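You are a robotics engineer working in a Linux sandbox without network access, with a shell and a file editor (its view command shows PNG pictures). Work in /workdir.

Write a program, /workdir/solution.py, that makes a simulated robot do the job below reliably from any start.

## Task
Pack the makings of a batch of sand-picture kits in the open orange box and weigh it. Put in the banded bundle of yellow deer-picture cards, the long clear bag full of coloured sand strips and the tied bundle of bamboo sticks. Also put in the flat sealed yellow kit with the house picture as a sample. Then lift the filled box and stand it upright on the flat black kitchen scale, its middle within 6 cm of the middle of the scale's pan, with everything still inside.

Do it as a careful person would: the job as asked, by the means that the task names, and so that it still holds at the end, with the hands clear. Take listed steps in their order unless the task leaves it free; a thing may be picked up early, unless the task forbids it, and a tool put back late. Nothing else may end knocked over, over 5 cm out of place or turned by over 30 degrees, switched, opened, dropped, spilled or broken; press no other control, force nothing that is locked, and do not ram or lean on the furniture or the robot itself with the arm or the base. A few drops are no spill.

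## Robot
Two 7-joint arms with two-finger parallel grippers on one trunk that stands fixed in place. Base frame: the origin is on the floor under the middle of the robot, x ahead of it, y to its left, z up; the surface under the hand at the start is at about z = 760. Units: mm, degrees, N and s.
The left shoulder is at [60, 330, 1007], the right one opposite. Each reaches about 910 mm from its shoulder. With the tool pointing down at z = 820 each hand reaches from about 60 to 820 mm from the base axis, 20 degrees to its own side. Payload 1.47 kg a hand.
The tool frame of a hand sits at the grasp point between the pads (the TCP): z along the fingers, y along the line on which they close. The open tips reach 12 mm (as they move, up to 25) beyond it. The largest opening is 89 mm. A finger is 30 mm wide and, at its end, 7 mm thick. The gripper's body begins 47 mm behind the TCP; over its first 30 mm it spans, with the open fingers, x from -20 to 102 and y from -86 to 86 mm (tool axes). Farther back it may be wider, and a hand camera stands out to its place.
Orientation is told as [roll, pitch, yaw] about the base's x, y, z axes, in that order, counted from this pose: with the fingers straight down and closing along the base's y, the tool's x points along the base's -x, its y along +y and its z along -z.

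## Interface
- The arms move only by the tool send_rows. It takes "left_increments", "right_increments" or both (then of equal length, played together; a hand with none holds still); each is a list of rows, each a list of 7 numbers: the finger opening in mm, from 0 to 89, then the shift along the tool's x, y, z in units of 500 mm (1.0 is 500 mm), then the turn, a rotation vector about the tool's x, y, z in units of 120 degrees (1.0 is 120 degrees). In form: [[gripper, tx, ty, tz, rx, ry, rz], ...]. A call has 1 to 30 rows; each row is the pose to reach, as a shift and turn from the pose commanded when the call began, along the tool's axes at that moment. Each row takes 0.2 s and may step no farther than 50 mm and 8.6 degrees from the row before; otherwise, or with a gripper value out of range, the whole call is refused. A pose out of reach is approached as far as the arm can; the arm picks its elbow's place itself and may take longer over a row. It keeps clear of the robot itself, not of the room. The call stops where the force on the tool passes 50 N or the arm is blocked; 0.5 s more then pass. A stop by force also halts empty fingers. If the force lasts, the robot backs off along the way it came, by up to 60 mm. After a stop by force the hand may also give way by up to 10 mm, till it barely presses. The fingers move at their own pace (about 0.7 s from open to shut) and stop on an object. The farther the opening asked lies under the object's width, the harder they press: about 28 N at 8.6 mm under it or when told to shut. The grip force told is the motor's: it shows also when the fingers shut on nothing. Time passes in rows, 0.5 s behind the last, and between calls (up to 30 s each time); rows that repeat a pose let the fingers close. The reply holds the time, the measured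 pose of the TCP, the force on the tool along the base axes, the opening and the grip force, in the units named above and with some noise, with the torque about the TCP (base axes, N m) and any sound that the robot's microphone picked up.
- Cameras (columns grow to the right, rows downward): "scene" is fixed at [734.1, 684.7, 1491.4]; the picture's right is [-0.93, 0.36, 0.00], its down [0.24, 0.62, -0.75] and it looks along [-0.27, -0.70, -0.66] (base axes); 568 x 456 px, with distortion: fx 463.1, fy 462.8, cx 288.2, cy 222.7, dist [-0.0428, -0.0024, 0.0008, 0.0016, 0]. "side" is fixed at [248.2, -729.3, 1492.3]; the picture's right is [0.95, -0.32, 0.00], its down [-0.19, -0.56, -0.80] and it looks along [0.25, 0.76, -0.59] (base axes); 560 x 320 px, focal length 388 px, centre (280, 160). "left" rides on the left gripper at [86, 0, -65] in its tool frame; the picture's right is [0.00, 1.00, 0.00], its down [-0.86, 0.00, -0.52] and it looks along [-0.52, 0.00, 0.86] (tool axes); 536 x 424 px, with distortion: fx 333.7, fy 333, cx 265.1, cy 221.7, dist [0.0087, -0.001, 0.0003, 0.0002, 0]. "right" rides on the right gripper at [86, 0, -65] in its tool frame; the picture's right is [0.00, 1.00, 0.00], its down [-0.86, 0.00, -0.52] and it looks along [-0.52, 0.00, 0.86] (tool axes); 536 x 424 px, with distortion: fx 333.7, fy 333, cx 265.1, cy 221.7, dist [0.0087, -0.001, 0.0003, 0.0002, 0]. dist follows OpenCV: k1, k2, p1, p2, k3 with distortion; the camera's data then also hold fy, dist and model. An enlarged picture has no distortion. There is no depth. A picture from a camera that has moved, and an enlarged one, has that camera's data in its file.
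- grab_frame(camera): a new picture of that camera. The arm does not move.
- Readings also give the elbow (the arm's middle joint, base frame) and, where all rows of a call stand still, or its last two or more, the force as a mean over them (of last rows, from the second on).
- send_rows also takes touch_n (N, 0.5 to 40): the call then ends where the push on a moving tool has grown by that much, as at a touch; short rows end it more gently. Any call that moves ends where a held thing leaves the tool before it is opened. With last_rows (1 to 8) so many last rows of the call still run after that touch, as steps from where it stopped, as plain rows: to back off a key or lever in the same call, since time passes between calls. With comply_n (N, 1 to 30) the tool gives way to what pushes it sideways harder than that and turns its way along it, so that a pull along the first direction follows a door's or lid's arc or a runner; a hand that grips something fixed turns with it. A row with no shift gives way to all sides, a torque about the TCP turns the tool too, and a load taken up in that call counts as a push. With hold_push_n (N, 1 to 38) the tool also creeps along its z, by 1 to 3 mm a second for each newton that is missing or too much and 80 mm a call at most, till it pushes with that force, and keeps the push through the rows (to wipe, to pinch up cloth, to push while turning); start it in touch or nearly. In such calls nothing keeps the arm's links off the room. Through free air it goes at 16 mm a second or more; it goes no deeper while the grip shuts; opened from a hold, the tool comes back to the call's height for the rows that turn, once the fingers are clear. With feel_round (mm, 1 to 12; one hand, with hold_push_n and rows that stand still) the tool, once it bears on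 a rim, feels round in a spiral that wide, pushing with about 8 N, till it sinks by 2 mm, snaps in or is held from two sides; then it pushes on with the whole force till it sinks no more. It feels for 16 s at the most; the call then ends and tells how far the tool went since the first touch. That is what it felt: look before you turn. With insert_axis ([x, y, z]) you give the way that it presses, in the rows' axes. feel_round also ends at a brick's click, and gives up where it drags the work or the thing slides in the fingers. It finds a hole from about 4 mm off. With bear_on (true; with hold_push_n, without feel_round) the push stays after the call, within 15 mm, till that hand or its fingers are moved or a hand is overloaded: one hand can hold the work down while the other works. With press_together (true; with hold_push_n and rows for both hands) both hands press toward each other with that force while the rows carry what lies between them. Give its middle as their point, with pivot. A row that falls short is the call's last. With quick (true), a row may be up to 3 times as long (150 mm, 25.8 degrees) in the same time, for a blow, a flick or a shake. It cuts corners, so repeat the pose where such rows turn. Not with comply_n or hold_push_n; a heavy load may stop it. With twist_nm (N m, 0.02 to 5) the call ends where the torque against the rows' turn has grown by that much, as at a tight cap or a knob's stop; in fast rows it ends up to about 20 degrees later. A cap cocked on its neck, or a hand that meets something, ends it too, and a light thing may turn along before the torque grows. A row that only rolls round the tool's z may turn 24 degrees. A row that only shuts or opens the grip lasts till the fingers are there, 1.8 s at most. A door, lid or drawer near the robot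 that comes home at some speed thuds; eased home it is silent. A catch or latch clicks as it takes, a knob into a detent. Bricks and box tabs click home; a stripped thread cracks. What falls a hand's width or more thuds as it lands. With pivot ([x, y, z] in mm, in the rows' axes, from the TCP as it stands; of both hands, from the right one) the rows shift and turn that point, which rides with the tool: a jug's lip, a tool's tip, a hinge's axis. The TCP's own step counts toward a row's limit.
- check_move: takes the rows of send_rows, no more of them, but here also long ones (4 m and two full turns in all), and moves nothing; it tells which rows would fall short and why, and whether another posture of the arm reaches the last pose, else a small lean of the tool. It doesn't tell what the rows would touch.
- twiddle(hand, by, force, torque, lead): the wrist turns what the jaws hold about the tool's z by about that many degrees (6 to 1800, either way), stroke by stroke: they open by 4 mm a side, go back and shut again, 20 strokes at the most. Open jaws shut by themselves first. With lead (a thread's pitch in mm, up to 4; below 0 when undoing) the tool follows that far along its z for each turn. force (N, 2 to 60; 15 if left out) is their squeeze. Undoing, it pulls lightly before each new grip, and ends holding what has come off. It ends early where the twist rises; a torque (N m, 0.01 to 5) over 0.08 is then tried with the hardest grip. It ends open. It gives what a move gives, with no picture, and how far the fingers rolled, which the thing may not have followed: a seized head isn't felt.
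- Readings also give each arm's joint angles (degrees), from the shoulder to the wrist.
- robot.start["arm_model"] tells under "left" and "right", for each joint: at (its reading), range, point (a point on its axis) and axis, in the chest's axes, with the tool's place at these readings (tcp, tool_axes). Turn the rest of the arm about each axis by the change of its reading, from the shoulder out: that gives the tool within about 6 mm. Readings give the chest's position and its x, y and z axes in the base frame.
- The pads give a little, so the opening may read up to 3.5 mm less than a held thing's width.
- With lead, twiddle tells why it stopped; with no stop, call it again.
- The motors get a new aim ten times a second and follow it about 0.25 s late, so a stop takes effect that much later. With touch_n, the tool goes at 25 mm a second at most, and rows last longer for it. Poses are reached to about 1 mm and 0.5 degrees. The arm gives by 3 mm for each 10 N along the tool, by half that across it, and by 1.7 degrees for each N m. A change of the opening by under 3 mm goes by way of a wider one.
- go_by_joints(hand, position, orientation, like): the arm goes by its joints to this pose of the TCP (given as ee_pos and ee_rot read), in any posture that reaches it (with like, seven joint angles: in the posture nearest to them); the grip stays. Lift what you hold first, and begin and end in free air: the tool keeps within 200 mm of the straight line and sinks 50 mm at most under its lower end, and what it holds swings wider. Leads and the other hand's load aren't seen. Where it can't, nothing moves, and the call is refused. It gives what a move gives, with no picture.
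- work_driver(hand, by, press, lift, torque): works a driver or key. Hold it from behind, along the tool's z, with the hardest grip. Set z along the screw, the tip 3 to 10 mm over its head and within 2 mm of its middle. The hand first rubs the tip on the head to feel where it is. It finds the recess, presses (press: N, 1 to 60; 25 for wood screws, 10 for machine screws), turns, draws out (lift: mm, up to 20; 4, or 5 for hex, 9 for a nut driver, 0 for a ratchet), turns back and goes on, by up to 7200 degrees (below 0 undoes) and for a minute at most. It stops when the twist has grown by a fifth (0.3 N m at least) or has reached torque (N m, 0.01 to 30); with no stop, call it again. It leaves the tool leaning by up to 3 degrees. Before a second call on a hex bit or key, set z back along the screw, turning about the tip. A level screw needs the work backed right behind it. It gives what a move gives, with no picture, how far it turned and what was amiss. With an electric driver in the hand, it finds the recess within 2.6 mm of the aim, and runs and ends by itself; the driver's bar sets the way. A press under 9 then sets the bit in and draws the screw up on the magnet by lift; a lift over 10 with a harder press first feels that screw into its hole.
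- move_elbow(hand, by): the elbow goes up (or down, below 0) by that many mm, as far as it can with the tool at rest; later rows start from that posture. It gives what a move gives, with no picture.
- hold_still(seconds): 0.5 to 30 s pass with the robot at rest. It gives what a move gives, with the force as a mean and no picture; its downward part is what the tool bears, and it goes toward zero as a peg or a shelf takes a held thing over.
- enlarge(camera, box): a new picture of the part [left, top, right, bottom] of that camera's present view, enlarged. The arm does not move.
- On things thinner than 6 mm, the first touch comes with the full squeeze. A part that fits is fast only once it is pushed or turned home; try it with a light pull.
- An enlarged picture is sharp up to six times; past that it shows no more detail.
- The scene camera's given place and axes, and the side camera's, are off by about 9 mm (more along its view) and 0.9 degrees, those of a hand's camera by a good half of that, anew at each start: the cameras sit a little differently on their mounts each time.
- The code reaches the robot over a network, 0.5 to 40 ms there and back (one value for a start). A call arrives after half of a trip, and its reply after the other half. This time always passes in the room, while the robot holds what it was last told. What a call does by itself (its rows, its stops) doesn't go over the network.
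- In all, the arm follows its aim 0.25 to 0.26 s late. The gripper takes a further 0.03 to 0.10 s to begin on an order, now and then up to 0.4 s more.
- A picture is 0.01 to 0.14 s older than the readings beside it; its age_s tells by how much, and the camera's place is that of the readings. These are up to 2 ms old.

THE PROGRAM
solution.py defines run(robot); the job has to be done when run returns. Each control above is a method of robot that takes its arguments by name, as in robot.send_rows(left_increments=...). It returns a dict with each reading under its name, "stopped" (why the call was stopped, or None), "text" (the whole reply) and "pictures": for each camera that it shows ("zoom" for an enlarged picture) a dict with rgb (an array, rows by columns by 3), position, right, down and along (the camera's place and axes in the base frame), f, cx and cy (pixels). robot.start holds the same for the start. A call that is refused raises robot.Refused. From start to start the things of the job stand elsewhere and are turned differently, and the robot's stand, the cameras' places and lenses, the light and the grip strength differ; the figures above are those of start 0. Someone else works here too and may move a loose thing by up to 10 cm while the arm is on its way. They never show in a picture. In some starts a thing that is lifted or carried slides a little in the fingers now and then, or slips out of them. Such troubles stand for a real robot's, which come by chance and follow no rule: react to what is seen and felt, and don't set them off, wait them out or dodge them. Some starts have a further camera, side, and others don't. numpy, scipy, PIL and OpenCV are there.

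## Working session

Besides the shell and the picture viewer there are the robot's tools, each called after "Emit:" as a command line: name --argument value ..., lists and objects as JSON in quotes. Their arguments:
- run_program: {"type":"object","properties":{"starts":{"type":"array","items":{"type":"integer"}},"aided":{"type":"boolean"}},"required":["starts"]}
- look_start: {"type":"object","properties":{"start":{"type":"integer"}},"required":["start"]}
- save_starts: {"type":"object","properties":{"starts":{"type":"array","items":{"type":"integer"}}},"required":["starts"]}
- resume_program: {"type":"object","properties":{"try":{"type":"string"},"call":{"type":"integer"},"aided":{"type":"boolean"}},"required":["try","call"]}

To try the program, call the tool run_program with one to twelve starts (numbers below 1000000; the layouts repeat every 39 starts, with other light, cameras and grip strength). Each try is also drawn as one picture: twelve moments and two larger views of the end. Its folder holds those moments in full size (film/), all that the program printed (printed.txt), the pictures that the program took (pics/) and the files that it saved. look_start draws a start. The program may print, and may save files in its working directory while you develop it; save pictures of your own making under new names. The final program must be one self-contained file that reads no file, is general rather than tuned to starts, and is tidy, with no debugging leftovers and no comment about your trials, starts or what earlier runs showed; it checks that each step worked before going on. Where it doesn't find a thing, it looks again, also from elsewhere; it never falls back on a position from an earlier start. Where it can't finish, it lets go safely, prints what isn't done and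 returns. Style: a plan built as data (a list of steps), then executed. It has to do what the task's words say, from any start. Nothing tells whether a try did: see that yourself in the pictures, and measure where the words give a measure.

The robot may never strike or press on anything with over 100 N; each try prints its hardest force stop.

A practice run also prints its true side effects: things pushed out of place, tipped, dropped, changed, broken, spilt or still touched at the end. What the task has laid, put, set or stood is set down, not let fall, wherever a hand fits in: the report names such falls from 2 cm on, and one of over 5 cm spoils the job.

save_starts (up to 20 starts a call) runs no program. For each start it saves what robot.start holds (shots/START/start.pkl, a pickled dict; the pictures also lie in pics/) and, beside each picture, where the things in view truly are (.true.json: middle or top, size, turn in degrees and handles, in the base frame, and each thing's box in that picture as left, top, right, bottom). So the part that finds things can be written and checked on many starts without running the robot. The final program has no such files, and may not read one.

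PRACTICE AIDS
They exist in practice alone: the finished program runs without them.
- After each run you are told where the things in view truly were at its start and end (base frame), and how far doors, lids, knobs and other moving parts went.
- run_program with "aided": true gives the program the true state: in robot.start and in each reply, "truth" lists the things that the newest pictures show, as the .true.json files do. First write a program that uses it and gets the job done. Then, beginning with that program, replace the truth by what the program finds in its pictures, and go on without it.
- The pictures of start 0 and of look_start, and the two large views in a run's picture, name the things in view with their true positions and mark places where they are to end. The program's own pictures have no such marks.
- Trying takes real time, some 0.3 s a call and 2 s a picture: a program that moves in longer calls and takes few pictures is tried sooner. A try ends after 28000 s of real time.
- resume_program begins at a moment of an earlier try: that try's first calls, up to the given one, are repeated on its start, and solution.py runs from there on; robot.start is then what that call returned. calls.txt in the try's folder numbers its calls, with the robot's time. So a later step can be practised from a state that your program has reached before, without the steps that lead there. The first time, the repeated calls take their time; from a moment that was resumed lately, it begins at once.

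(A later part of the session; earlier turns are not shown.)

Emit:
run_program --starts '[9]' --aided true

```text
start 9: the program ran to its end; ended at 302 s after 168 calls; force stops 0; side effects: none; picture: runs/009_start9/film.png
truly, at the start (base frame, mm): card bundle middle [384.0, -275.0, 770.0], turned -174.0 degrees; orange delivery box middle [690.0, -10.0, 815.0], turned -90.0 degrees; bag of sand strips middle [525.0, 77.0, 772.0], turned -3.0 degrees; stick bundle middle [635.0, 258.0, 792.0], turned 63.0 degrees; stiff sealed kit middle [344.0, 141.0, 764.0], turned 108.0 degrees; kitchen scale pan top [668.0, -290.0, 778.0], turned -90.0 degrees
truly, at the end (base frame, mm): card bundle middle [675.0, -308.0, 792.0], turned -130.0 degrees; orange delivery box middle [677.0, -289.0, 833.0], turned -90.0 degrees; bag of sand strips middle [686.0, -278.0, 814.0], turned 161.0 degrees; stick bundle middle [624.0, -253.0, 814.0], turned 88.0 degrees; stiff sealed kit middle [346.0, 137.0, 764.0], turned 112.0 degrees; kitchen scale pan top [668.0, -290.0, 778.0], turned -90.0 degrees; kitchen scale tare button middle [564.0, -345.0, 779.0], slid to -0.0 (shut 0.0, open 2.0); kitchen scale middle [650.0, -290.0, 769.0], turned -90.0 degrees
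truly, parts that move: kitchen scale tare button slides from 0 (shut) to 2 (open) mm: -0 at the start, -0 to -0 on the way, -0 at the end
find the things
put the bundle of deer cards in the box
  grasp right [  0.   6.  -4.  17.   7.  -1. -41.   0.   0.] 11.0
  placed at 1.5 margin 10.0
put the bag of sand strips in the box
  grasp left [   0.   19.   35.   21.    8.   -0. -180.    0.   -3.] 5.3
  trouble: the left arm stopped in row 8 (left hand): the held thing left the tool; the commanded pose is now the measured one
  grasp right [  0.  17.  35.  21.  19. -15.  18.   1.  -2.] 5.2
  placed at 4.6 margin 9.9
put the bundle of bamboo sticks in the box
  grasp left [-89.  -6.   0.  35. -35. -55. 176.   0.   0.] 10.0
  placed at 1.3 margin 10.1
put the sealed house kit in the box
  grasp right [  0.   0.   0.   0.  11.  12. 170.   0.  -0.] 13.6
  trouble: the right arm stopped in row 8 (right hand): the held thing left the tool; the commanded pose is now the measured one
  grasp right [  0.   0.   0.   0.  11.  12. 170.   0.  -0.] 13.6
  trouble: the right arm stopped in row 10 (right hand): the held thing left the tool; the commanded pose is now the measured one
  grasp right [  0.   0.   0.   0.  11.  12. 170.   0.  -0.] 13.6
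  trouble: the right arm stopped in row 8 (right hand): the held thing left the tool; the commanded pose is now the measured one
stand the filled box on the scale
  box grasp right 11.603658676147461 [ 2.92288463e-02 -9.00000000e+01  4.30000000e+01]
```

```bash
cd /workdir; R=$(ls -d runs/* | tail -1); cut -c1-210 $R/log.txt | grep -v "grab_ [a-z]*$"
```

```text
# find the things
1 send_ t3.0 r n12 [329.9,-479.6,1080.1] [-0.1,0.0,-60.1] F[1.0,0.2,-0.4] w88.8 f0.0 q[33,-48,-38,126,-28,94,-116]
2 send_ t5.7 l n11 [554.2,168.1,1220.7] [-9.7,16.0,48.5] F[0.4,-0.2,-0.1] w88.9 f0.1 q[30,20,-35,52,32,111,-121]
4 send_ t9.2 l n15 [389.8,187.4,1076.5] [-9.1,30.2,125.7] F[0.2,0.2,-0.5] w88.9 f0.0 q[26,-48,-6,149,4,48,-32]
6 send_ t13.0 l n16 [386.3,121.8,1075.2] [6.4,31.5,-141.8] F[-0.3,-0.3,-1.0] w88.9 f0.1 q[-12,-44,45,133,4,61,64]
8 send_ t15.4 l n9 [480.2,151.4,1136.9] [10.4,26.3,-101.6] F[-0.3,0.0,0.3] w88.9 f0.1 q[-49,-26,69,100,-3,81,95]
10 send_ t21.4 l n27 [353.2,427.4,1088.3] [1.6,4.3,91.8] F[-0.1,-0.9,-0.2] w88.9 f0.2 q[9,-33,-21,124,-7,89,-96]
11 send_ t23.1 l n6 [329.9,479.9,1079.9] [0.0,0.3,60.1] F[-0.9,0.0,-0.4] w88.9 f0.1 q[12,-39,-28,127,-17,88,-129]
12 send_ t26.4 r n13 [556.6,-174.9,1221.7] [10.1,17.0,-48.7] F[0.4,0.0,0.4] w88.8 f0.1 q[37,24,-52,51,42,115,-125]
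14 send_ t29.9 r n15 [392.3,-188.9,1075.8] [8.6,29.9,-125.9] F[0.2,-0.2,0.3] w88.8 f0.2 q[36,-48,-14,148,-5,48,-25]
16 send_ t33.7 r n16 [385.1,-123.5,1074.7] [-7.0,31.1,141.7] F[-0.3,0.2,0.2] w88.8 f0.0 q[0,-38,37,134,-5,60,73]
18 send_ t36.0 r n9 [478.8,-149.5,1137.9] [-10.9,26.8,101.7] F[-0.1,0.0,-0.4] w88.8 f0.0 q[-26,-11,57,100,-19,84,108]
# put the bundle of deer cards in the box
20 send_ t42.2 l n27 [497.4,320.8,1157.5] [16.7,-14.0,-137.6] F[0.4,-1.3,-0.5] w88.9 f0.1 q[-1,-5,-8,94,20,93,35]
21 send_ t44.3 l n8 [541.8,280.4,1179.8] [21.6,-17.7,-94.7] F[-0.2,0.5,0.0] w88.9 f0.0 q[-2,-13,0,104,20,69,82]
22 send_ t47.8 r n15 [332.2,-280.4,985.9] [-0.1,24.2,-173.5] F[-0.2,0.3,0.2] w88.8 f0.0 q[14,-65,-2,167,-6,54,9]
25 check every row is in reach
#   grasp right [  0.   6.  -4.  17.   7.  -1. -41.   0.   0.] 11.0
26 send_ t50.8 r n11 [387.4,-276.2,821.5] [0.3,5.5,-173.9] F[0.0,0.1,0.8] w88.8 f0.1 q[15,-14,-6,160,-4,27,6]
28 send_ t53.4 r n10 touch [387.1,-273.8,782.1] [-0.1,5.8,-174.0] F[0.0,0.3,0.6] w88.8 f0.0 q[15,-5,-6,162,-2,17,5]
30 send_ t54.9 r n4 [387.8,-274.5,782.4] [-0.1,5.9,-174.0] F[-1.2,0.0,1.8] w76.9 f27.9 q[15,-5,-6,162,-2,17,5]
31 send_ t57.4 r n10 [386.4,-274.2,917.4] [-0.1,5.8,-174.0] F[-0.9,-0.1,-0.9] w76.9 f28.3 q[14,-28,-4,153,-3,49,6] >> cards[382,-275,905]y-174t0
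33 send_ t61.4 r n17 [691.5,-26.1,915.3] [0.0,5.4,-130.5] F[0.8,-0.4,-1.2] w76.9 f28.2 q[23,48,3,56,0,70,-24] >> cards[689,-29,903]y-130t0
36 send_ t67.4 r n27 touch [689.8,-25.9,793.3] [-0.1,5.4,-130.1] F[-0.9,0.1,-1.5] w76.9 f27.9 q[23,53,2,66,0,54,-25] >> cards[687,-29,781]y-130t0
37 send_ t69.3 r n10 touch [689.9,-25.8,786.6] [-0.1,5.9,-130.1] F[-0.6,0.0,0.0] w76.9 f27.9 q[23,54,2,67,1,53,-25] STOP stopped in row 7 (right hand): the force on the tool changed by as much as  >> cards[687,
#   placed at 1.5 margin 10.0
39 send_ t70.8 r n4 [689.9,-25.8,786.6] [-0.1,5.9,-130.1] F[-0.1,0.7,-0.5] w84.9 f0.0 q[23,54,2,67,1,53,-25]
40 send_ t73.7 r n12 [689.8,-25.2,917.2] [-0.4,5.5,-130.1] F[0.2,-0.4,-0.4] w84.9 f0.1 q[23,47,2,56,0,71,-24]
41 send_ t77.5 r n16 [640.2,-1.1,1141.1] [0.0,24.1,170.3] F[0.4,0.9,0.0] w84.9 f0.1 q[42,28,-11,57,-11,76,43]
# put the bag of sand strips in the box
43 send_ t82.3 r n18 [553.3,-301.5,1181.5] [-11.4,-21.5,81.4] F[-0.2,0.1,-0.6] w84.9 f0.0 q[20,-7,-24,94,17,78,95]
44 send_ t88.4 l n28 [529.1,139.3,1001.1] [1.7,21.5,100.2] F[-0.9,0.3,-0.1] w88.9 f0.1 q[10,0,3,114,23,59,-77]
45 send_ t89.5 l n3 [527.5,128.6,987.2] [-0.1,23.9,87.1] F[0.3,-0.6,-0.1] w88.9 f0.0 q[10,2,4,113,26,61,-91]
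48 check every row is in reach
#   grasp left [   0.   19.   35.   21.    8.   -0. -180.    0.   -3.] 5.3
49 send_ t92.8 l n10 [526.2,115.3,827.6] [0.4,19.6,87.3] F[0.7,0.0,-0.8] w88.9 f0.1 q[12,17,7,122,27,38,-95]
51 send_ t95.6 l n11 touch [527.1,114.5,785.8] [0.1,19.1,87.2] F[0.1,0.0,-0.3] w88.9 f0.1 q[12,22,8,122,28,32,-97]
53 send_ t97.3 l n4 [526.9,114.4,785.9] [-0.2,18.7,87.1] F[-1.2,0.2,0.4] w77.1 f27.9 q[12,22,8,122,28,32,-96]
54 send_ t99.4 l n10 [528.6,115.2,882.1] [-0.6,19.1,87.0] F[-0.2,-0.5,2.5] w60.8 f0.2 q[11,11,7,120,24,45,-90] STOP stopped in row 8 (left hand): the held thing left the tool; the commanded p >> bag[524,79,772]
#   trouble: the left arm stopped in row 8 (left hand): the held thing left the tool; the commanded pose is now the measured one
55 send_ t100.9 l n5 [527.8,116.1,922.8] [-0.2,19.0,87.1] F[0.2,1.3,0.0] w60.8 f0.2 q[11,7,6,117,22,51,-88]
57 send_ t107.8 l n28 [540.4,268.0,1161.0] [19.6,-15.3,-106.2] F[-0.6,-0.3,0.4] w60.8 f0.1 q[2,-10,-3,102,20,73,71]
58 send_ t108.9 l n3 [541.9,279.6,1179.0] [21.9,-18.0,-94.8] F[0.0,0.9,0.4] w60.8 f0.1 q[0,-13,-2,105,20,69,82]
59 send_ t112.2 r n14 [494.4,123.4,987.4] [-0.9,24.5,118.9] F[-0.2,0.0,0.6] w84.9 f0.0 q[54,43,1,53,-23,94,116]
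62 check every row is in reach
#   grasp right [  0.  17.  35.  21.  19. -15.  18.   1.  -2.] 5.2
63 send_ t116.3 r n14 [526.6,116.6,827.1] [0.1,16.5,87.1] F[-0.6,-0.2,0.1] w88.7 f0.1 q[47,57,0,51,-10,83,142]
65 send_ t119.1 r n11 touch [526.8,116.7,785.7] [-0.2,16.7,86.6] F[-0.3,0.2,-0.3] w88.7 f0.0 q[47,60,0,53,-10,79,143]
67 send_ t120.8 r n4 [526.7,116.8,785.4] [-0.2,16.6,86.6] F[-0.5,-1.8,-0.2] w77.2 f27.7 q[47,60,0,53,-10,79,143]
68 send_ t123.3 r n10 [525.3,117.0,919.8] [0.0,16.9,87.2] F[-0.9,0.3,-1.9] w77.2 f27.9 q[48,59,-1,33,-9,100,139] >> bag[523,79,907]y-3t0
70 send_ t129.9 r n30 [682.5,-26.8,930.9] [-3.1,11.0,-115.2] F[-0.2,0.1,-1.2] w76.9 f27.7 q[6,46,28,62,-11,68,-35] >> bag[697,7,911]y155t10
71 send_ t130.9 r n2 [687.1,-32.4,932.9] [-2.6,11.0,-109.1] F[-0.1,-0.1,-1.9] w76.9 f27.9 q[6,47,29,59,-12,70,-41] >> bag[698,2,913]y161t9
74 send_ t136.2 r n23 touch [687.8,-31.1,828.7] [-3.1,11.0,-109.3] F[-0.6,0.0,-1.2] w76.9 f27.5 q[4,53,29,67,-15,58,-41] >> bag[698,3,806]y161t13
75 send_ t137.9 r n9 touch [688.7,-31.8,825.6] [-3.1,11.2,-109.8] F[0.3,1.0,-1.3] w76.9 f28.3 q[4,53,29,67,-15,57,-41] STOP stopped in row 6 (right hand): the force on the tool changed by as much as  >> bag[699
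#   placed at 4.6 margin 9.9
77 send_ t139.4 r n4 [687.9,-31.3,825.7] [-3.2,10.7,-109.8] F[0.0,0.1,-0.4] w84.5 f0.1 q[5,53,28,67,-15,58,-40] >> bag[699,1,796]y161t0
78 send_ t141.9 r n10 [686.9,-32.5,932.5] [-2.8,11.0,-109.3] F[-0.5,-0.8,0.0] w84.5 f0.1 q[5,48,30,59,-12,71,-41]
79 send_ t145.5 r n15 [638.6,-1.0,1140.4] [-0.1,24.5,170.5] F[0.1,0.6,-1.1] w84.5 f0.1 q[27,27,12,59,-24,77,49]
# put the bundle of bamboo sticks in the box
81 send_ t149.9 r n18 [555.4,-302.0,1182.9] [-11.2,-21.4,81.5] F[0.6,-0.3,0.2] w84.5 f0.0 q[-1,-5,-4,93,20,79,93]
82 send_ t154.8 l n22 [588.7,281.4,1007.5] [0.2,24.4,153.2] F[-0.3,1.1,0.4] w60.8 f0.1 q[6,-4,-4,123,15,39,-34]
85 check every row is in reach
#   grasp left [-89.  -6.   0.  35. -35. -55. 176.   0.   0.] 10.0
86 send_ t158.3 l n13 [635.2,258.6,872.9] [-0.2,-6.2,154.3] F[0.6,0.1,-0.8] w50.8 f0.1 q[9,30,-2,89,0,65,-17]
88 send_ t161.7 l n14 touch [636.5,256.9,815.4] [-0.2,-5.8,154.3] F[0.7,0.4,0.1] w50.8 f0.1 q[9,35,-2,92,0,57,-17]
90 send_ t163.4 l n4 [636.6,256.9,815.5] [-0.2,-5.8,154.3] F[0.2,-0.5,0.5] w30.2 f28.3 q[9,35,-2,92,0,57,-17]
91 send_ t165.9 l n10 [635.8,258.1,949.9] [0.3,-5.8,154.2] F[0.7,-0.3,-0.1] w30.2 f27.9 q[9,27,-1,82,0,76,-18] >> sticks[634,259,927]y63t0
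93 send_ t168.7 l n11 [634.4,24.6,950.0] [0.0,-5.9,178.8] F[-1.0,-0.5,-0.2] w30.2 f28.0 q[27,46,0,51,2,87,25] >> sticks[632,25,927]y88t0
96 send_ t174.7 l n27 touch [635.1,26.1,826.8] [0.1,-5.9,178.7] F[-0.1,0.4,-1.1] w30.2 f27.3 q[26,49,0,67,2,69,24] >> sticks[633,26,804]y88t0
97 send_ t176.7 l n10 touch [634.9,24.9,819.7] [0.1,-5.8,179.2] F[0.1,0.7,0.4] w30.2 f27.5 q[27,49,0,67,2,68,25] STOP stopped in row 7 (left hand): the force on the tool changed by as much as w >> sticks[633,25
#   placed at 1.3 margin 10.1
99 send_ t178.3 l n4 [635.4,25.8,819.4] [0.1,-5.8,179.2] F[0.4,-0.7,0.9] w39.1 f0.1 q[26,49,0,67,2,68,25]
100 send_ t181.2 l n12 [633.9,24.3,950.6] [0.1,-5.8,179.2] F[-1.1,0.3,0.1] w39.1 f0.1 q[26,45,0,52,2,87,26]
101 send_ t183.1 l n7 [639.4,-13.1,1140.8] [-0.4,23.9,-178.2] F[0.5,-0.5,-0.4] w39.1 f0.1 q[38,28,-4,58,-12,75,37]
# put the sealed house kit in the box
103 send_ t188.2 l n18 [541.0,279.4,1177.6] [21.8,-18.1,-94.6] F[-0.8,-0.8,1.0] w39.1 f0.2 q[18,-14,-17,106,15,67,86]
104 send_ t194.4 r n28 [402.5,10.6,1021.4] [-2.4,14.8,-113.4] F[0.6,-0.6,1.3] w84.5 f0.1 q[26,-8,14,120,12,55,-32]
105 send_ t196.5 r n8 [363.5,93.3,978.9] [-0.3,24.2,-70.0] F[0.7,-0.5,-1.0] w84.5 f0.0 q[31,2,15,117,26,52,-78]
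108 check every row is in reach
#   grasp right [  0.   0.   0.   0.  11.  12. 170.   0.  -0.] 13.6
109 send_ t200.7 r n13 [362.1,105.6,812.0] [0.1,0.2,-70.0] F[0.1,0.7,0.3] w76.5 f0.0 q[41,23,15,113,-8,43,-48]
111 send_ t202.6 r n7 touch [362.6,104.3,789.7] [0.1,0.2,-70.0] F[-0.1,1.1,0.0] w76.5 f0.0 q[41,26,14,114,-9,40,-48]
112 send_ t205.9 r n17 touch [363.1,105.4,779.6] [-0.2,0.0,-70.0] F[-0.8,-0.4,0.3] w76.5 f0.2 q[41,27,14,113,-10,39,-47] STOP stopped in row 14 (right hand): the force on the tool changed by as much as
113 send_ t206.8 r n2 [361.7,104.7,784.2] [-0.2,0.0,-70.0] F[0.0,0.1,-0.4] w76.5 f0.1 q[41,27,14,114,-10,40,-47]
115 send_ t208.6 r n4 [362.1,104.9,784.9] [0.0,-0.4,-70.0] F[0.9,0.9,3.2] w56.9 f27.8 q[41,27,14,114,-10,40,-47]
116 send_ t210.5 r n10 [364.5,105.3,868.4] [0.6,0.3,-70.3] F[0.1,0.4,3.3] w41.5 f0.0 q[39,18,16,111,-6,50,-49] STOP stopped in row 8 (right hand): the held thing left the tool; the commanded  >> kit[343,139,764
#   trouble: the right arm stopped in row 8 (right hand): the held thing left the tool; the commanded pose is now the measured one
117 send_ t212.0 r n5 [363.3,104.2,921.9] [0.2,0.2,-70.2] F[0.7,-0.4,-0.4] w41.5 f0.0 q[38,14,17,107,-5,58,-51]
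119 send_ t215.5 r n10 [362.2,90.8,979.2] [-0.2,24.4,-68.5] F[-0.4,0.3,-1.0] w41.5 f0.0 q[28,1,17,117,27,53,-80]
122 check every row is in reach
#   grasp right [  0.   0.   0.   0.  11.  12. 170.   0.  -0.] 13.6
123 send_ t219.8 r n13 [363.1,103.2,811.8] [0.0,-0.1,-68.0] F[0.3,0.1,0.6] w76.4 f0.1 q[38,24,17,113,-10,43,-49]
125 send_ t221.8 r n7 touch [363.6,103.8,789.3] [0.0,-0.1,-68.0] F[-0.3,-0.2,0.3] w76.4 f0.1 q[39,26,16,114,-11,40,-49]
126 send_ t225.1 r n17 touch [362.6,103.8,779.7] [0.0,0.0,-68.0] F[-0.2,-0.3,1.4] w76.4 f0.1 q[39,27,16,114,-12,39,-48] STOP stopped in row 14 (right hand): the force on the tool changed by as much as
127 send_ t226.0 r n2 [362.3,103.4,785.0] [0.0,-0.1,-68.0] F[1.2,-0.2,-0.2] w76.4 f0.1 q[39,27,16,114,-11,40,-48]
129 send_ t227.6 r n4 [362.3,103.4,785.0] [0.0,-0.1,-68.0] F[-0.1,0.2,0.3] w56.6 f27.9 q[39,27,16,114,-11,40,-48]
130 send_ t230.2 r n10 [362.8,102.4,914.8] [0.0,-0.1,-68.0] F[0.7,-0.2,0.5] w41.6 f0.2 q[36,14,20,108,-5,58,-52] STOP stopped in row 10 (right hand): the held thing left the tool; the commanded >> kit[345,137,7
#   trouble: the right arm stopped in row 10 (right hand): the held thing left the tool; the commanded pose is now the measured one
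131 send_ t231.5 r n4 [362.0,103.1,925.2] [0.0,-0.1,-68.0] F[-0.8,-0.4,-0.4] w41.6 f0.1 q[36,14,20,107,-5,59,-52]
133 send_ t234.2 r n6 [364.7,87.7,979.4] [0.4,24.1,-68.4] F[0.0,0.6,-0.5] w41.6 f0.1 q[26,1,20,117,26,53,-80]
136 check every row is in reach
#   grasp right [  0.   0.   0.   0.  11.  12. 170.   0.  -0.] 13.6
137 send_ t238.3 r n13 [364.0,103.2,811.5] [-0.1,0.3,-66.8] F[0.4,0.1,0.3] w76.4 f0.0 q[36,24,19,113,-10,43,-50]
139 send_ t240.2 r n7 touch [365.7,101.8,789.6] [0.2,-0.1,-66.9] F[-0.6,0.3,-0.6] w76.4 f0.1 q[37,26,18,114,-12,40,-49]
140 send_ t243.3 r n17 touch [365.5,102.2,779.7] [0.1,-0.1,-66.9] F[0.2,0.2,0.5] w76.4 f0.9 q[37,28,17,114,-13,39,-49] STOP stopped in row 13 (right hand): the force on the tool changed by as much as
141 send_ t244.2 r n2 [365.2,101.1,784.7] [-0.2,0.3,-66.9] F[0.6,-0.5,0.3] w76.4 f0.0 q[37,27,18,114,-12,40,-50]
143 send_ t245.8 r n4 [365.6,101.5,785.2] [-0.3,0.2,-66.9] F[0.1,0.7,2.0] w56.8 f27.6 q[37,27,18,114,-12,40,-50]
144 send_ t247.8 r n10 [366.5,102.9,877.4] [0.2,0.3,-67.4] F[0.9,0.5,2.0] w41.8 f0.1 q[34,18,21,110,-7,52,-52] STOP stopped in row 8 (right hand): the held thing left the tool; the commanded 
#   trouble: the right arm stopped in row 8 (right hand): the held thing left the tool; the commanded pose is now the measured one
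145 send_ t249.4 r n5 [365.5,100.9,921.0] [-0.2,0.2,-67.4] F[0.4,0.3,-0.2] w41.8 f0.1 q[34,14,22,107,-6,59,-53]
# stand the filled box on the scale
147 send_ t255.3 l n27 [374.2,437.9,1100.9] [4.6,-3.7,104.1] F[0.1,0.0,-0.3] w39.1 f0.1 q[26,-29,-31,116,-17,94,-76]
148 send_ t257.4 l n8 [331.3,479.5,1080.4] [-0.1,-0.1,60.1] F[0.8,-1.0,0.1] w39.1 f0.0 q[33,-48,-38,126,-28,94,-117]
149 send_ t262.8 r n24 [599.3,-292.4,1074.1] [-0.4,24.1,-178.2] F[0.1,0.7,0.7] w41.8 f0.0 q[2,-6,1,114,0,47,2]
151 send_ t265.3 r n10 [638.5,-0.0,1138.9] [0.4,24.5,170.8] F[-0.5,-0.1,0.3] w41.8 f0.0 q[26,28,14,58,-25,78,49]
#   box grasp right 11.603658676147461 [ 2.92288463e-02 -9.00000000e+01  4.30000000e+01]
153 send_ t271.4 l n27 [496.4,321.0,1157.7] [16.3,-14.4,-137.7] F[0.9,-0.7,-0.2] w39.1 f0.0 q[16,-6,-25,93,18,93,36]
154 send_ t273.5 l n8 [542.5,280.7,1178.7] [21.7,-17.9,-94.2] F[-1.3,0.2,0.4] w39.1 f0.1 q[18,-14,-17,105,14,67,86]
155 send_ t277.6 r n18 [599.8,-8.4,927.2] [-0.2,0.2,-89.9] F[0.1,-0.8,-0.4] w33.7 f0.0 q[9,36,30,76,-18,71,-49]
158 send_ t281.4 r n16 touch [600.0,-11.6,858.3] [0.2,-0.1,-90.0] F[0.6,0.0,-0.7] w33.7 f0.1 q[9,39,28,83,-20,61,-47]
159 send_ t283.1 r n4 [601.1,-10.6,859.7] [1.5,-0.1,-90.0] F[0.0,0.3,1.7] w9.9 f27.3 q[9,39,28,84,-21,60,-47]
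160 send_ t285.9 r n11 [600.9,-9.9,926.7] [-1.5,-0.1,-90.4] F[-1.3,-0.4,-5.0] w9.9 f28.1 q[10,38,29,74,-17,73,-49] >> cards[661,-29,821]y-129t15 box[674,-10,860]y-90t15 bag[678,1,840]y160t15 sticks[617,26,856]y
162 send_ t289.8 r n17 [589.0,-290.8,927.5] [0.1,0.0,-89.9] F[-0.9,-0.5,-4.1] w9.9 f27.7 q[-19,14,25,106,-7,59,-80] >> cards[652,-309,824]y-129t14 box[664,-290,863]y-90t14 bag[668,-279,842]y160t14 sticks[608,-2
164 send_ t294.9 r n25 touch [588.7,-289.5,882.5] [0.8,0.0,-89.9] F[0.4,-0.7,-0.4] w9.4 f27.4 q[-18,17,24,111,-9,52,-79] STOP stopped in row 23 (right hand): the force on the tool changed by as much as >> cards
165 send_ t296.4 r n4 [588.2,-289.9,881.7] [0.1,0.1,-90.0] F[-1.1,-0.3,-0.4] w33.5 f0.0 q[-18,18,24,110,-9,53,-79] >> cards[675,-308,792]y-130t0 box[677,-289,833]y-90t0 bag[686,-278,814]y161t0 sticks[624,-253,8
166 send_ t298.5 r n8 [587.8,-289.2,962.0] [0.1,0.1,-90.0] F[0.6,-1.0,-0.7] w33.5 f0.0 q[-18,12,25,103,-5,65,-81]
167 send_ t302.4 r n17 [599.7,-286.9,1154.6] [0.1,24.1,176.9] F[0.0,0.7,0.1] w33.5 f0.0 q[-19,-6,23,100,-1,60,8]
```

```bash
cd /workdir && ls && wc -l src/*.py *.py && cat build.sh && cat src/a_geometry.py
```

```text
__pycache__
build.sh
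cam0.py
dev.py
devaid.py
devlog.py
lib0.py
mont.py
pics
runs
sh.py
shots
solution.py
src
start0
t_plan.py
tools_list.py
v
  214 src/a_geometry.py
  181 src/b_planning.py
  140 src/c_motion.py
   26 src/d_vision.py
  202 src/e_job.py
   22 cam0.py
   21 dev.py
    6 devaid.py
   52 devlog.py
   44 lib0.py
   14 mont.py
    7 sh.py
  829 solution.py
   15 t_plan.py
   12 tools_list.py
 1785 total
#!/bin/bash
cd /workdir; python3 -c "import dev; print(dev.source(),end='')" > solution.py
for f in "$@"; do cat $f >> solution.py; done
python3 -m py_compile solution.py && wc -l solution.py
"""Pack the makings of a batch of sand-picture kits in the orange box and stand it on the scale.

Lengths are in mm and angles in degrees, in the base frame. A pose is a 4 x 4 matrix. A thing's
frame sits at its middle, with x along its length and z up when it lies the usual way.
"""
from dataclasses import dataclass
from functools import lru_cache

import cv2
import numpy as np
from scipy.optimize import least_squares
from scipy.spatial.transform import Rotation

PLAN = [
    ("survey", None, "find the things"),
    ("pack", "cards", "put the bundle of deer cards in the box"),
    ("pack", "bag", "put the bag of sand strips in the box"),
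    ("pack", "sticks", "put the bundle of bamboo sticks in the box"),
    ("pack", "kit", "put the sealed house kit in the box"),
    ("weigh", "box", "stand the filled box on the scale"),
]

# ---------------------------------------------------------------- the robot and the things

TABLE = 760.0
HANDS = ("left", "right")
SIDE = {"left": 1.0, "right": -1.0}
SHOULDER = {"left": np.array([60.0, 330.0, 1007.0]), "right": np.array([60.0, -330.0, 1007.0])}
UPPER_ARM, FOREARM, FOREARM_BEND = 297.7, 351.2, 12.75
WRIST_OFFSET, WRIST_TO_TCP = 76.0, 247.0
WIDEST = 89.0

SIZE = {
    "cards": np.array([118.0, 77.0, 20.0]),
    "bag": np.array([158.0, 77.0, 24.0]),
    "sticks": np.array([31.0, 31.0, 64.0]),
    "kit": np.array([136.0, 92.0, 7.0]),
    "box": np.array([250.0, 190.0, 110.0]),
    "scale": np.array([220.0, 170.0, 18.0]),
}
BOX_INSIDE = np.array([114.0, 84.0])     # half the clear length and width
BOX_FLOOR = 3.0
BOX_LIP = 10.0                           # thickness of the rim
KIT_SLAB = 3.0                           # the kit is a thin slab with a raised strip of sand pods,
KIT_STRIP = np.array([-40.0, -6.5])      # which is the only part of it that the jaws can span
KIT_STRIP_SIZE = np.array([28.0, 57.0])
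KIT_STRIP_TURN = 2.0
PAN_OFFSET = 18.0                        # from the scale's middle to its pan's, away from the display


class Trouble(Exception):
    """An attempt did not work out; the step may look again and retry."""


# ---------------------------------------------------------------- geometry

def shift(x=0.0, y=0.0, z=0.0):
    x, y, z = np.broadcast_arrays(x, y, z)
    out = np.tile(np.eye(4), x.shape + (1, 1))
    out[..., :3, 3] = np.stack([x, y, z], -1)
    return out


def turn(axis, degrees):
    angle = np.radians(degrees)
    i, j = {"x": (1, 2), "y": (2, 0), "z": (0, 1)}[axis]
    out = np.tile(np.eye(4), np.shape(angle) + (1, 1))
    out[..., i, i] = out[..., j, j] = np.cos(angle)
    out[..., j, i] = np.sin(angle)
    out[..., i, j] = -np.sin(angle)
    return out


def spin(rotvec):
    out = np.eye(4)
    out[:3, :3] = Rotation.from_rotvec(rotvec, degrees=True).as_matrix()
    return out


DOWN = turn("y", 180.0)


def inv(pose):
    return np.linalg.inv(pose)


def apply(pose, points):
    return points @ np.swapaxes(pose[..., :3, :3], -1, -2) + pose[..., None, :3, 3]


def unit(vector):
    return vector / (np.linalg.norm(vector, axis=-1, keepdims=True) + 1e-9)


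def wrap(degrees, period=360.0):
    return (degrees + period / 2) % period - period / 2


def heading(pose):
    return np.degrees(np.arctan2(pose[..., 1, 0], pose[..., 0, 0]))


def angle_between(a, b):
    return np.degrees(Rotation.from_matrix(a[:3, :3].T @ b[:3, :3]).magnitude())


def distance(a, b):
    return np.linalg.norm(a[:3, 3] - b[:3, 3])


def corners(size):
    return np.array([[x, y, z] for x in (-0.5, 0.5) for y in (-0.5, 0.5) for z in (-0.5, 0.5)]) * size


def polyline(points, spacing=14.0):
    points = np.array(points, float)
    parts = [np.linspace(a, b, int(np.ceil(np.linalg.norm(b - a) / spacing)), endpoint=False)
             for a, b in zip(points, points[1:])]
    return np.vstack(parts + [points[-1:]])


def outline(size):
    """Points round the bottom and the top of a block."""
    x, y, z = size / 2
    return np.vstack([polyline([(x, y, h), (-x, y, h), (-x, -y, h), (x, -y, h), (x, y, h)], 30)[:-1]
                      for h in (-z, z)])


def tip_reach(opening):
    """How far the fingertips stand beyond the TCP; they swing on a 55 mm link."""
    return np.sqrt(55.0 ** 2 - (opening / 2 - 9.0) ** 2) - 29.9


def hand_parts(opening):
    """The hand as convex parts in the tool frame, each given by lines of points on its edges."""
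    y, tip = opening / 2, tip_reach(opening)
    link = (np.interp(opening, [0, 30, 77, 89], [56, 65, 82, 86]),
            np.interp(opening, [0, 30, 77, 89], [-38, -46, -62, -68]))
    parts = []
    for s in (-1, 1):
        parts.append([[(16 * e, s * y, tip), (16 * e, s * (y + 7), tip), (12 * e, s * (y + 12), tip - 9),
                       (15 * e, s * (y + 12), tip - 38), (14 * e, s * (y + 17), tip - 46)] for e in (-1, 1)])
        parts.append([[(8 * e, s * (y + 17), tip - 46), (8 * e, s * link[0], link[1]), (8 * e, s * 52, -85)]
                      for e in (-1, 1)])
    parts.append([[(e * 21, s * 44, -47), (e * 33, s * 42, -115), (e * 37, s * 30, -150), (e * 30, s * 36, -200)]
                  for e in (-1, 1) for s in (-1, 1)]
                 + [[(e * 22, 0, -47), (e * 38, 0, -150), (e * 40, 0, -200)] for e in (-1, 1)]
                 + [[(0, s * 52, -47), (0, s * 52, -200)] for s in (-1, 1)])
    parts.append([[(74, s * 14, -77), (96, s * 14, -65), (109, s * 14, -86), (89, s * 14, -99)] for s in (-1, 1)]
                 + [[(74, 0, -82), (36, 0, -114)]])
    parts.append([[(-32, s * 17, -80), (-57, s * 17, -80), (-57, s * 17, -120)] for s in (-1, 1)])
    return [np.vstack([polyline(line) for line in part]) for part in parts]


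@lru_cache(maxsize=None)
def hand_points(opening):
    return np.vstack(hand_parts(opening))


def coordinates(poses, points, frame):
    """x, y and z in the given frame of points that ride on poses; each has a row for every pose."""
    relative = (inv(frame) @ poses).astype(np.float32)
    points = np.vstack([points.T, np.ones(len(points))]).astype(np.float32)
    return (relative[..., i, :] @ points for i in range(3))


def block_gap(poses, points, block, size):
    """Least distance from the points on each pose to a block; below 0 where they are in it."""
    x, y, z = (np.abs(c) - float(half) for c, half in zip(coordinates(poses, points, block), size / 2))
    outside = np.sqrt(np.maximum(x, 0) ** 2 + np.maximum(y, 0) ** 2 + np.maximum(z, 0) ** 2)
    return (outside + np.minimum(np.maximum(np.maximum(x, y), z), 0)).min(-1)


def wall_gap(poses, points, box):
    """Least distance from the points on each pose to the walls and rim, seen from inside the box."""
    x, y, z = coordinates(poses, points, box)
    inside = np.minimum(float(BOX_INSIDE[0]) - np.abs(x), float(BOX_INSIDE[1]) - np.abs(y))
    return np.maximum(inside, z - float(SIZE["box"][2] / 2)).min(-1)


def arm_margins(hand, tool):
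    """For tool poses: spare reach, the wrist's bend, and the roll of the last joint (elbow up)."""
    axis = tool[..., :3, 2]
    to_wrist = tool[..., :3, 3] - WRIST_TO_TCP * axis - SHOULDER[hand]
    across = unit(to_wrist - np.sum(to_wrist * axis, -1, keepdims=True) * axis)
    to_wrist = to_wrist - WRIST_OFFSET * across
    span = np.linalg.norm(to_wrist, axis=-1)
    dip = np.arccos(np.clip((FOREARM ** 2 + span ** 2 - UPPER_ARM ** 2) / (2 * FOREARM * span), -1, 1))
    slope = np.arcsin(to_wrist[..., 2] / span) - dip - np.radians(FOREARM_BEND)
    level = unit(to_wrist * [1, 1, 0])
    forearm = level * np.cos(slope)[..., None] + np.sin(slope)[..., None] * [0, 0, 1]
    bend = np.degrees(np.arctan2(np.sum(forearm * across, -1), np.sum(forearm * axis, -1)))
    roll = np.degrees(np.arctan2(np.sum(forearm * tool[..., :3, 1], -1), np.sum(forearm * tool[..., :3, 0], -1)))
    return UPPER_ARM + FOREARM - span, bend, roll


def comfort(hand, tool):
    """How far tool poses lie inside what the arm does well, on a scale like a clearance in mm."""
    spare, bend, roll = arm_margins(hand, tool)
    return np.minimum(np.minimum(spare - 3, bend - 4), (160 - np.abs(roll)) / 2)


def search(score, ranges, count=3000, rounds=8):
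    """The parameters within ranges that score best: sample widely, then breed the best samples."""
    random = np.random.default_rng(0)
    low, high = np.array(ranges, float).T
    samples = random.uniform(low, high, (count, len(low)))
    values = score(samples)
    for spread in np.geomspace(0.12, 0.01, rounds):
        best = np.argsort(-values)[:count // 50]
        young = np.repeat(samples[best], 12, 0)
        young = np.clip(young + random.normal(size=young.shape) * spread * (high - low), low, high)
        samples, values = np.vstack([samples[best], young]), np.concatenate([values[best], score(young)])
    return samples[np.argmax(values)], values.max()
```

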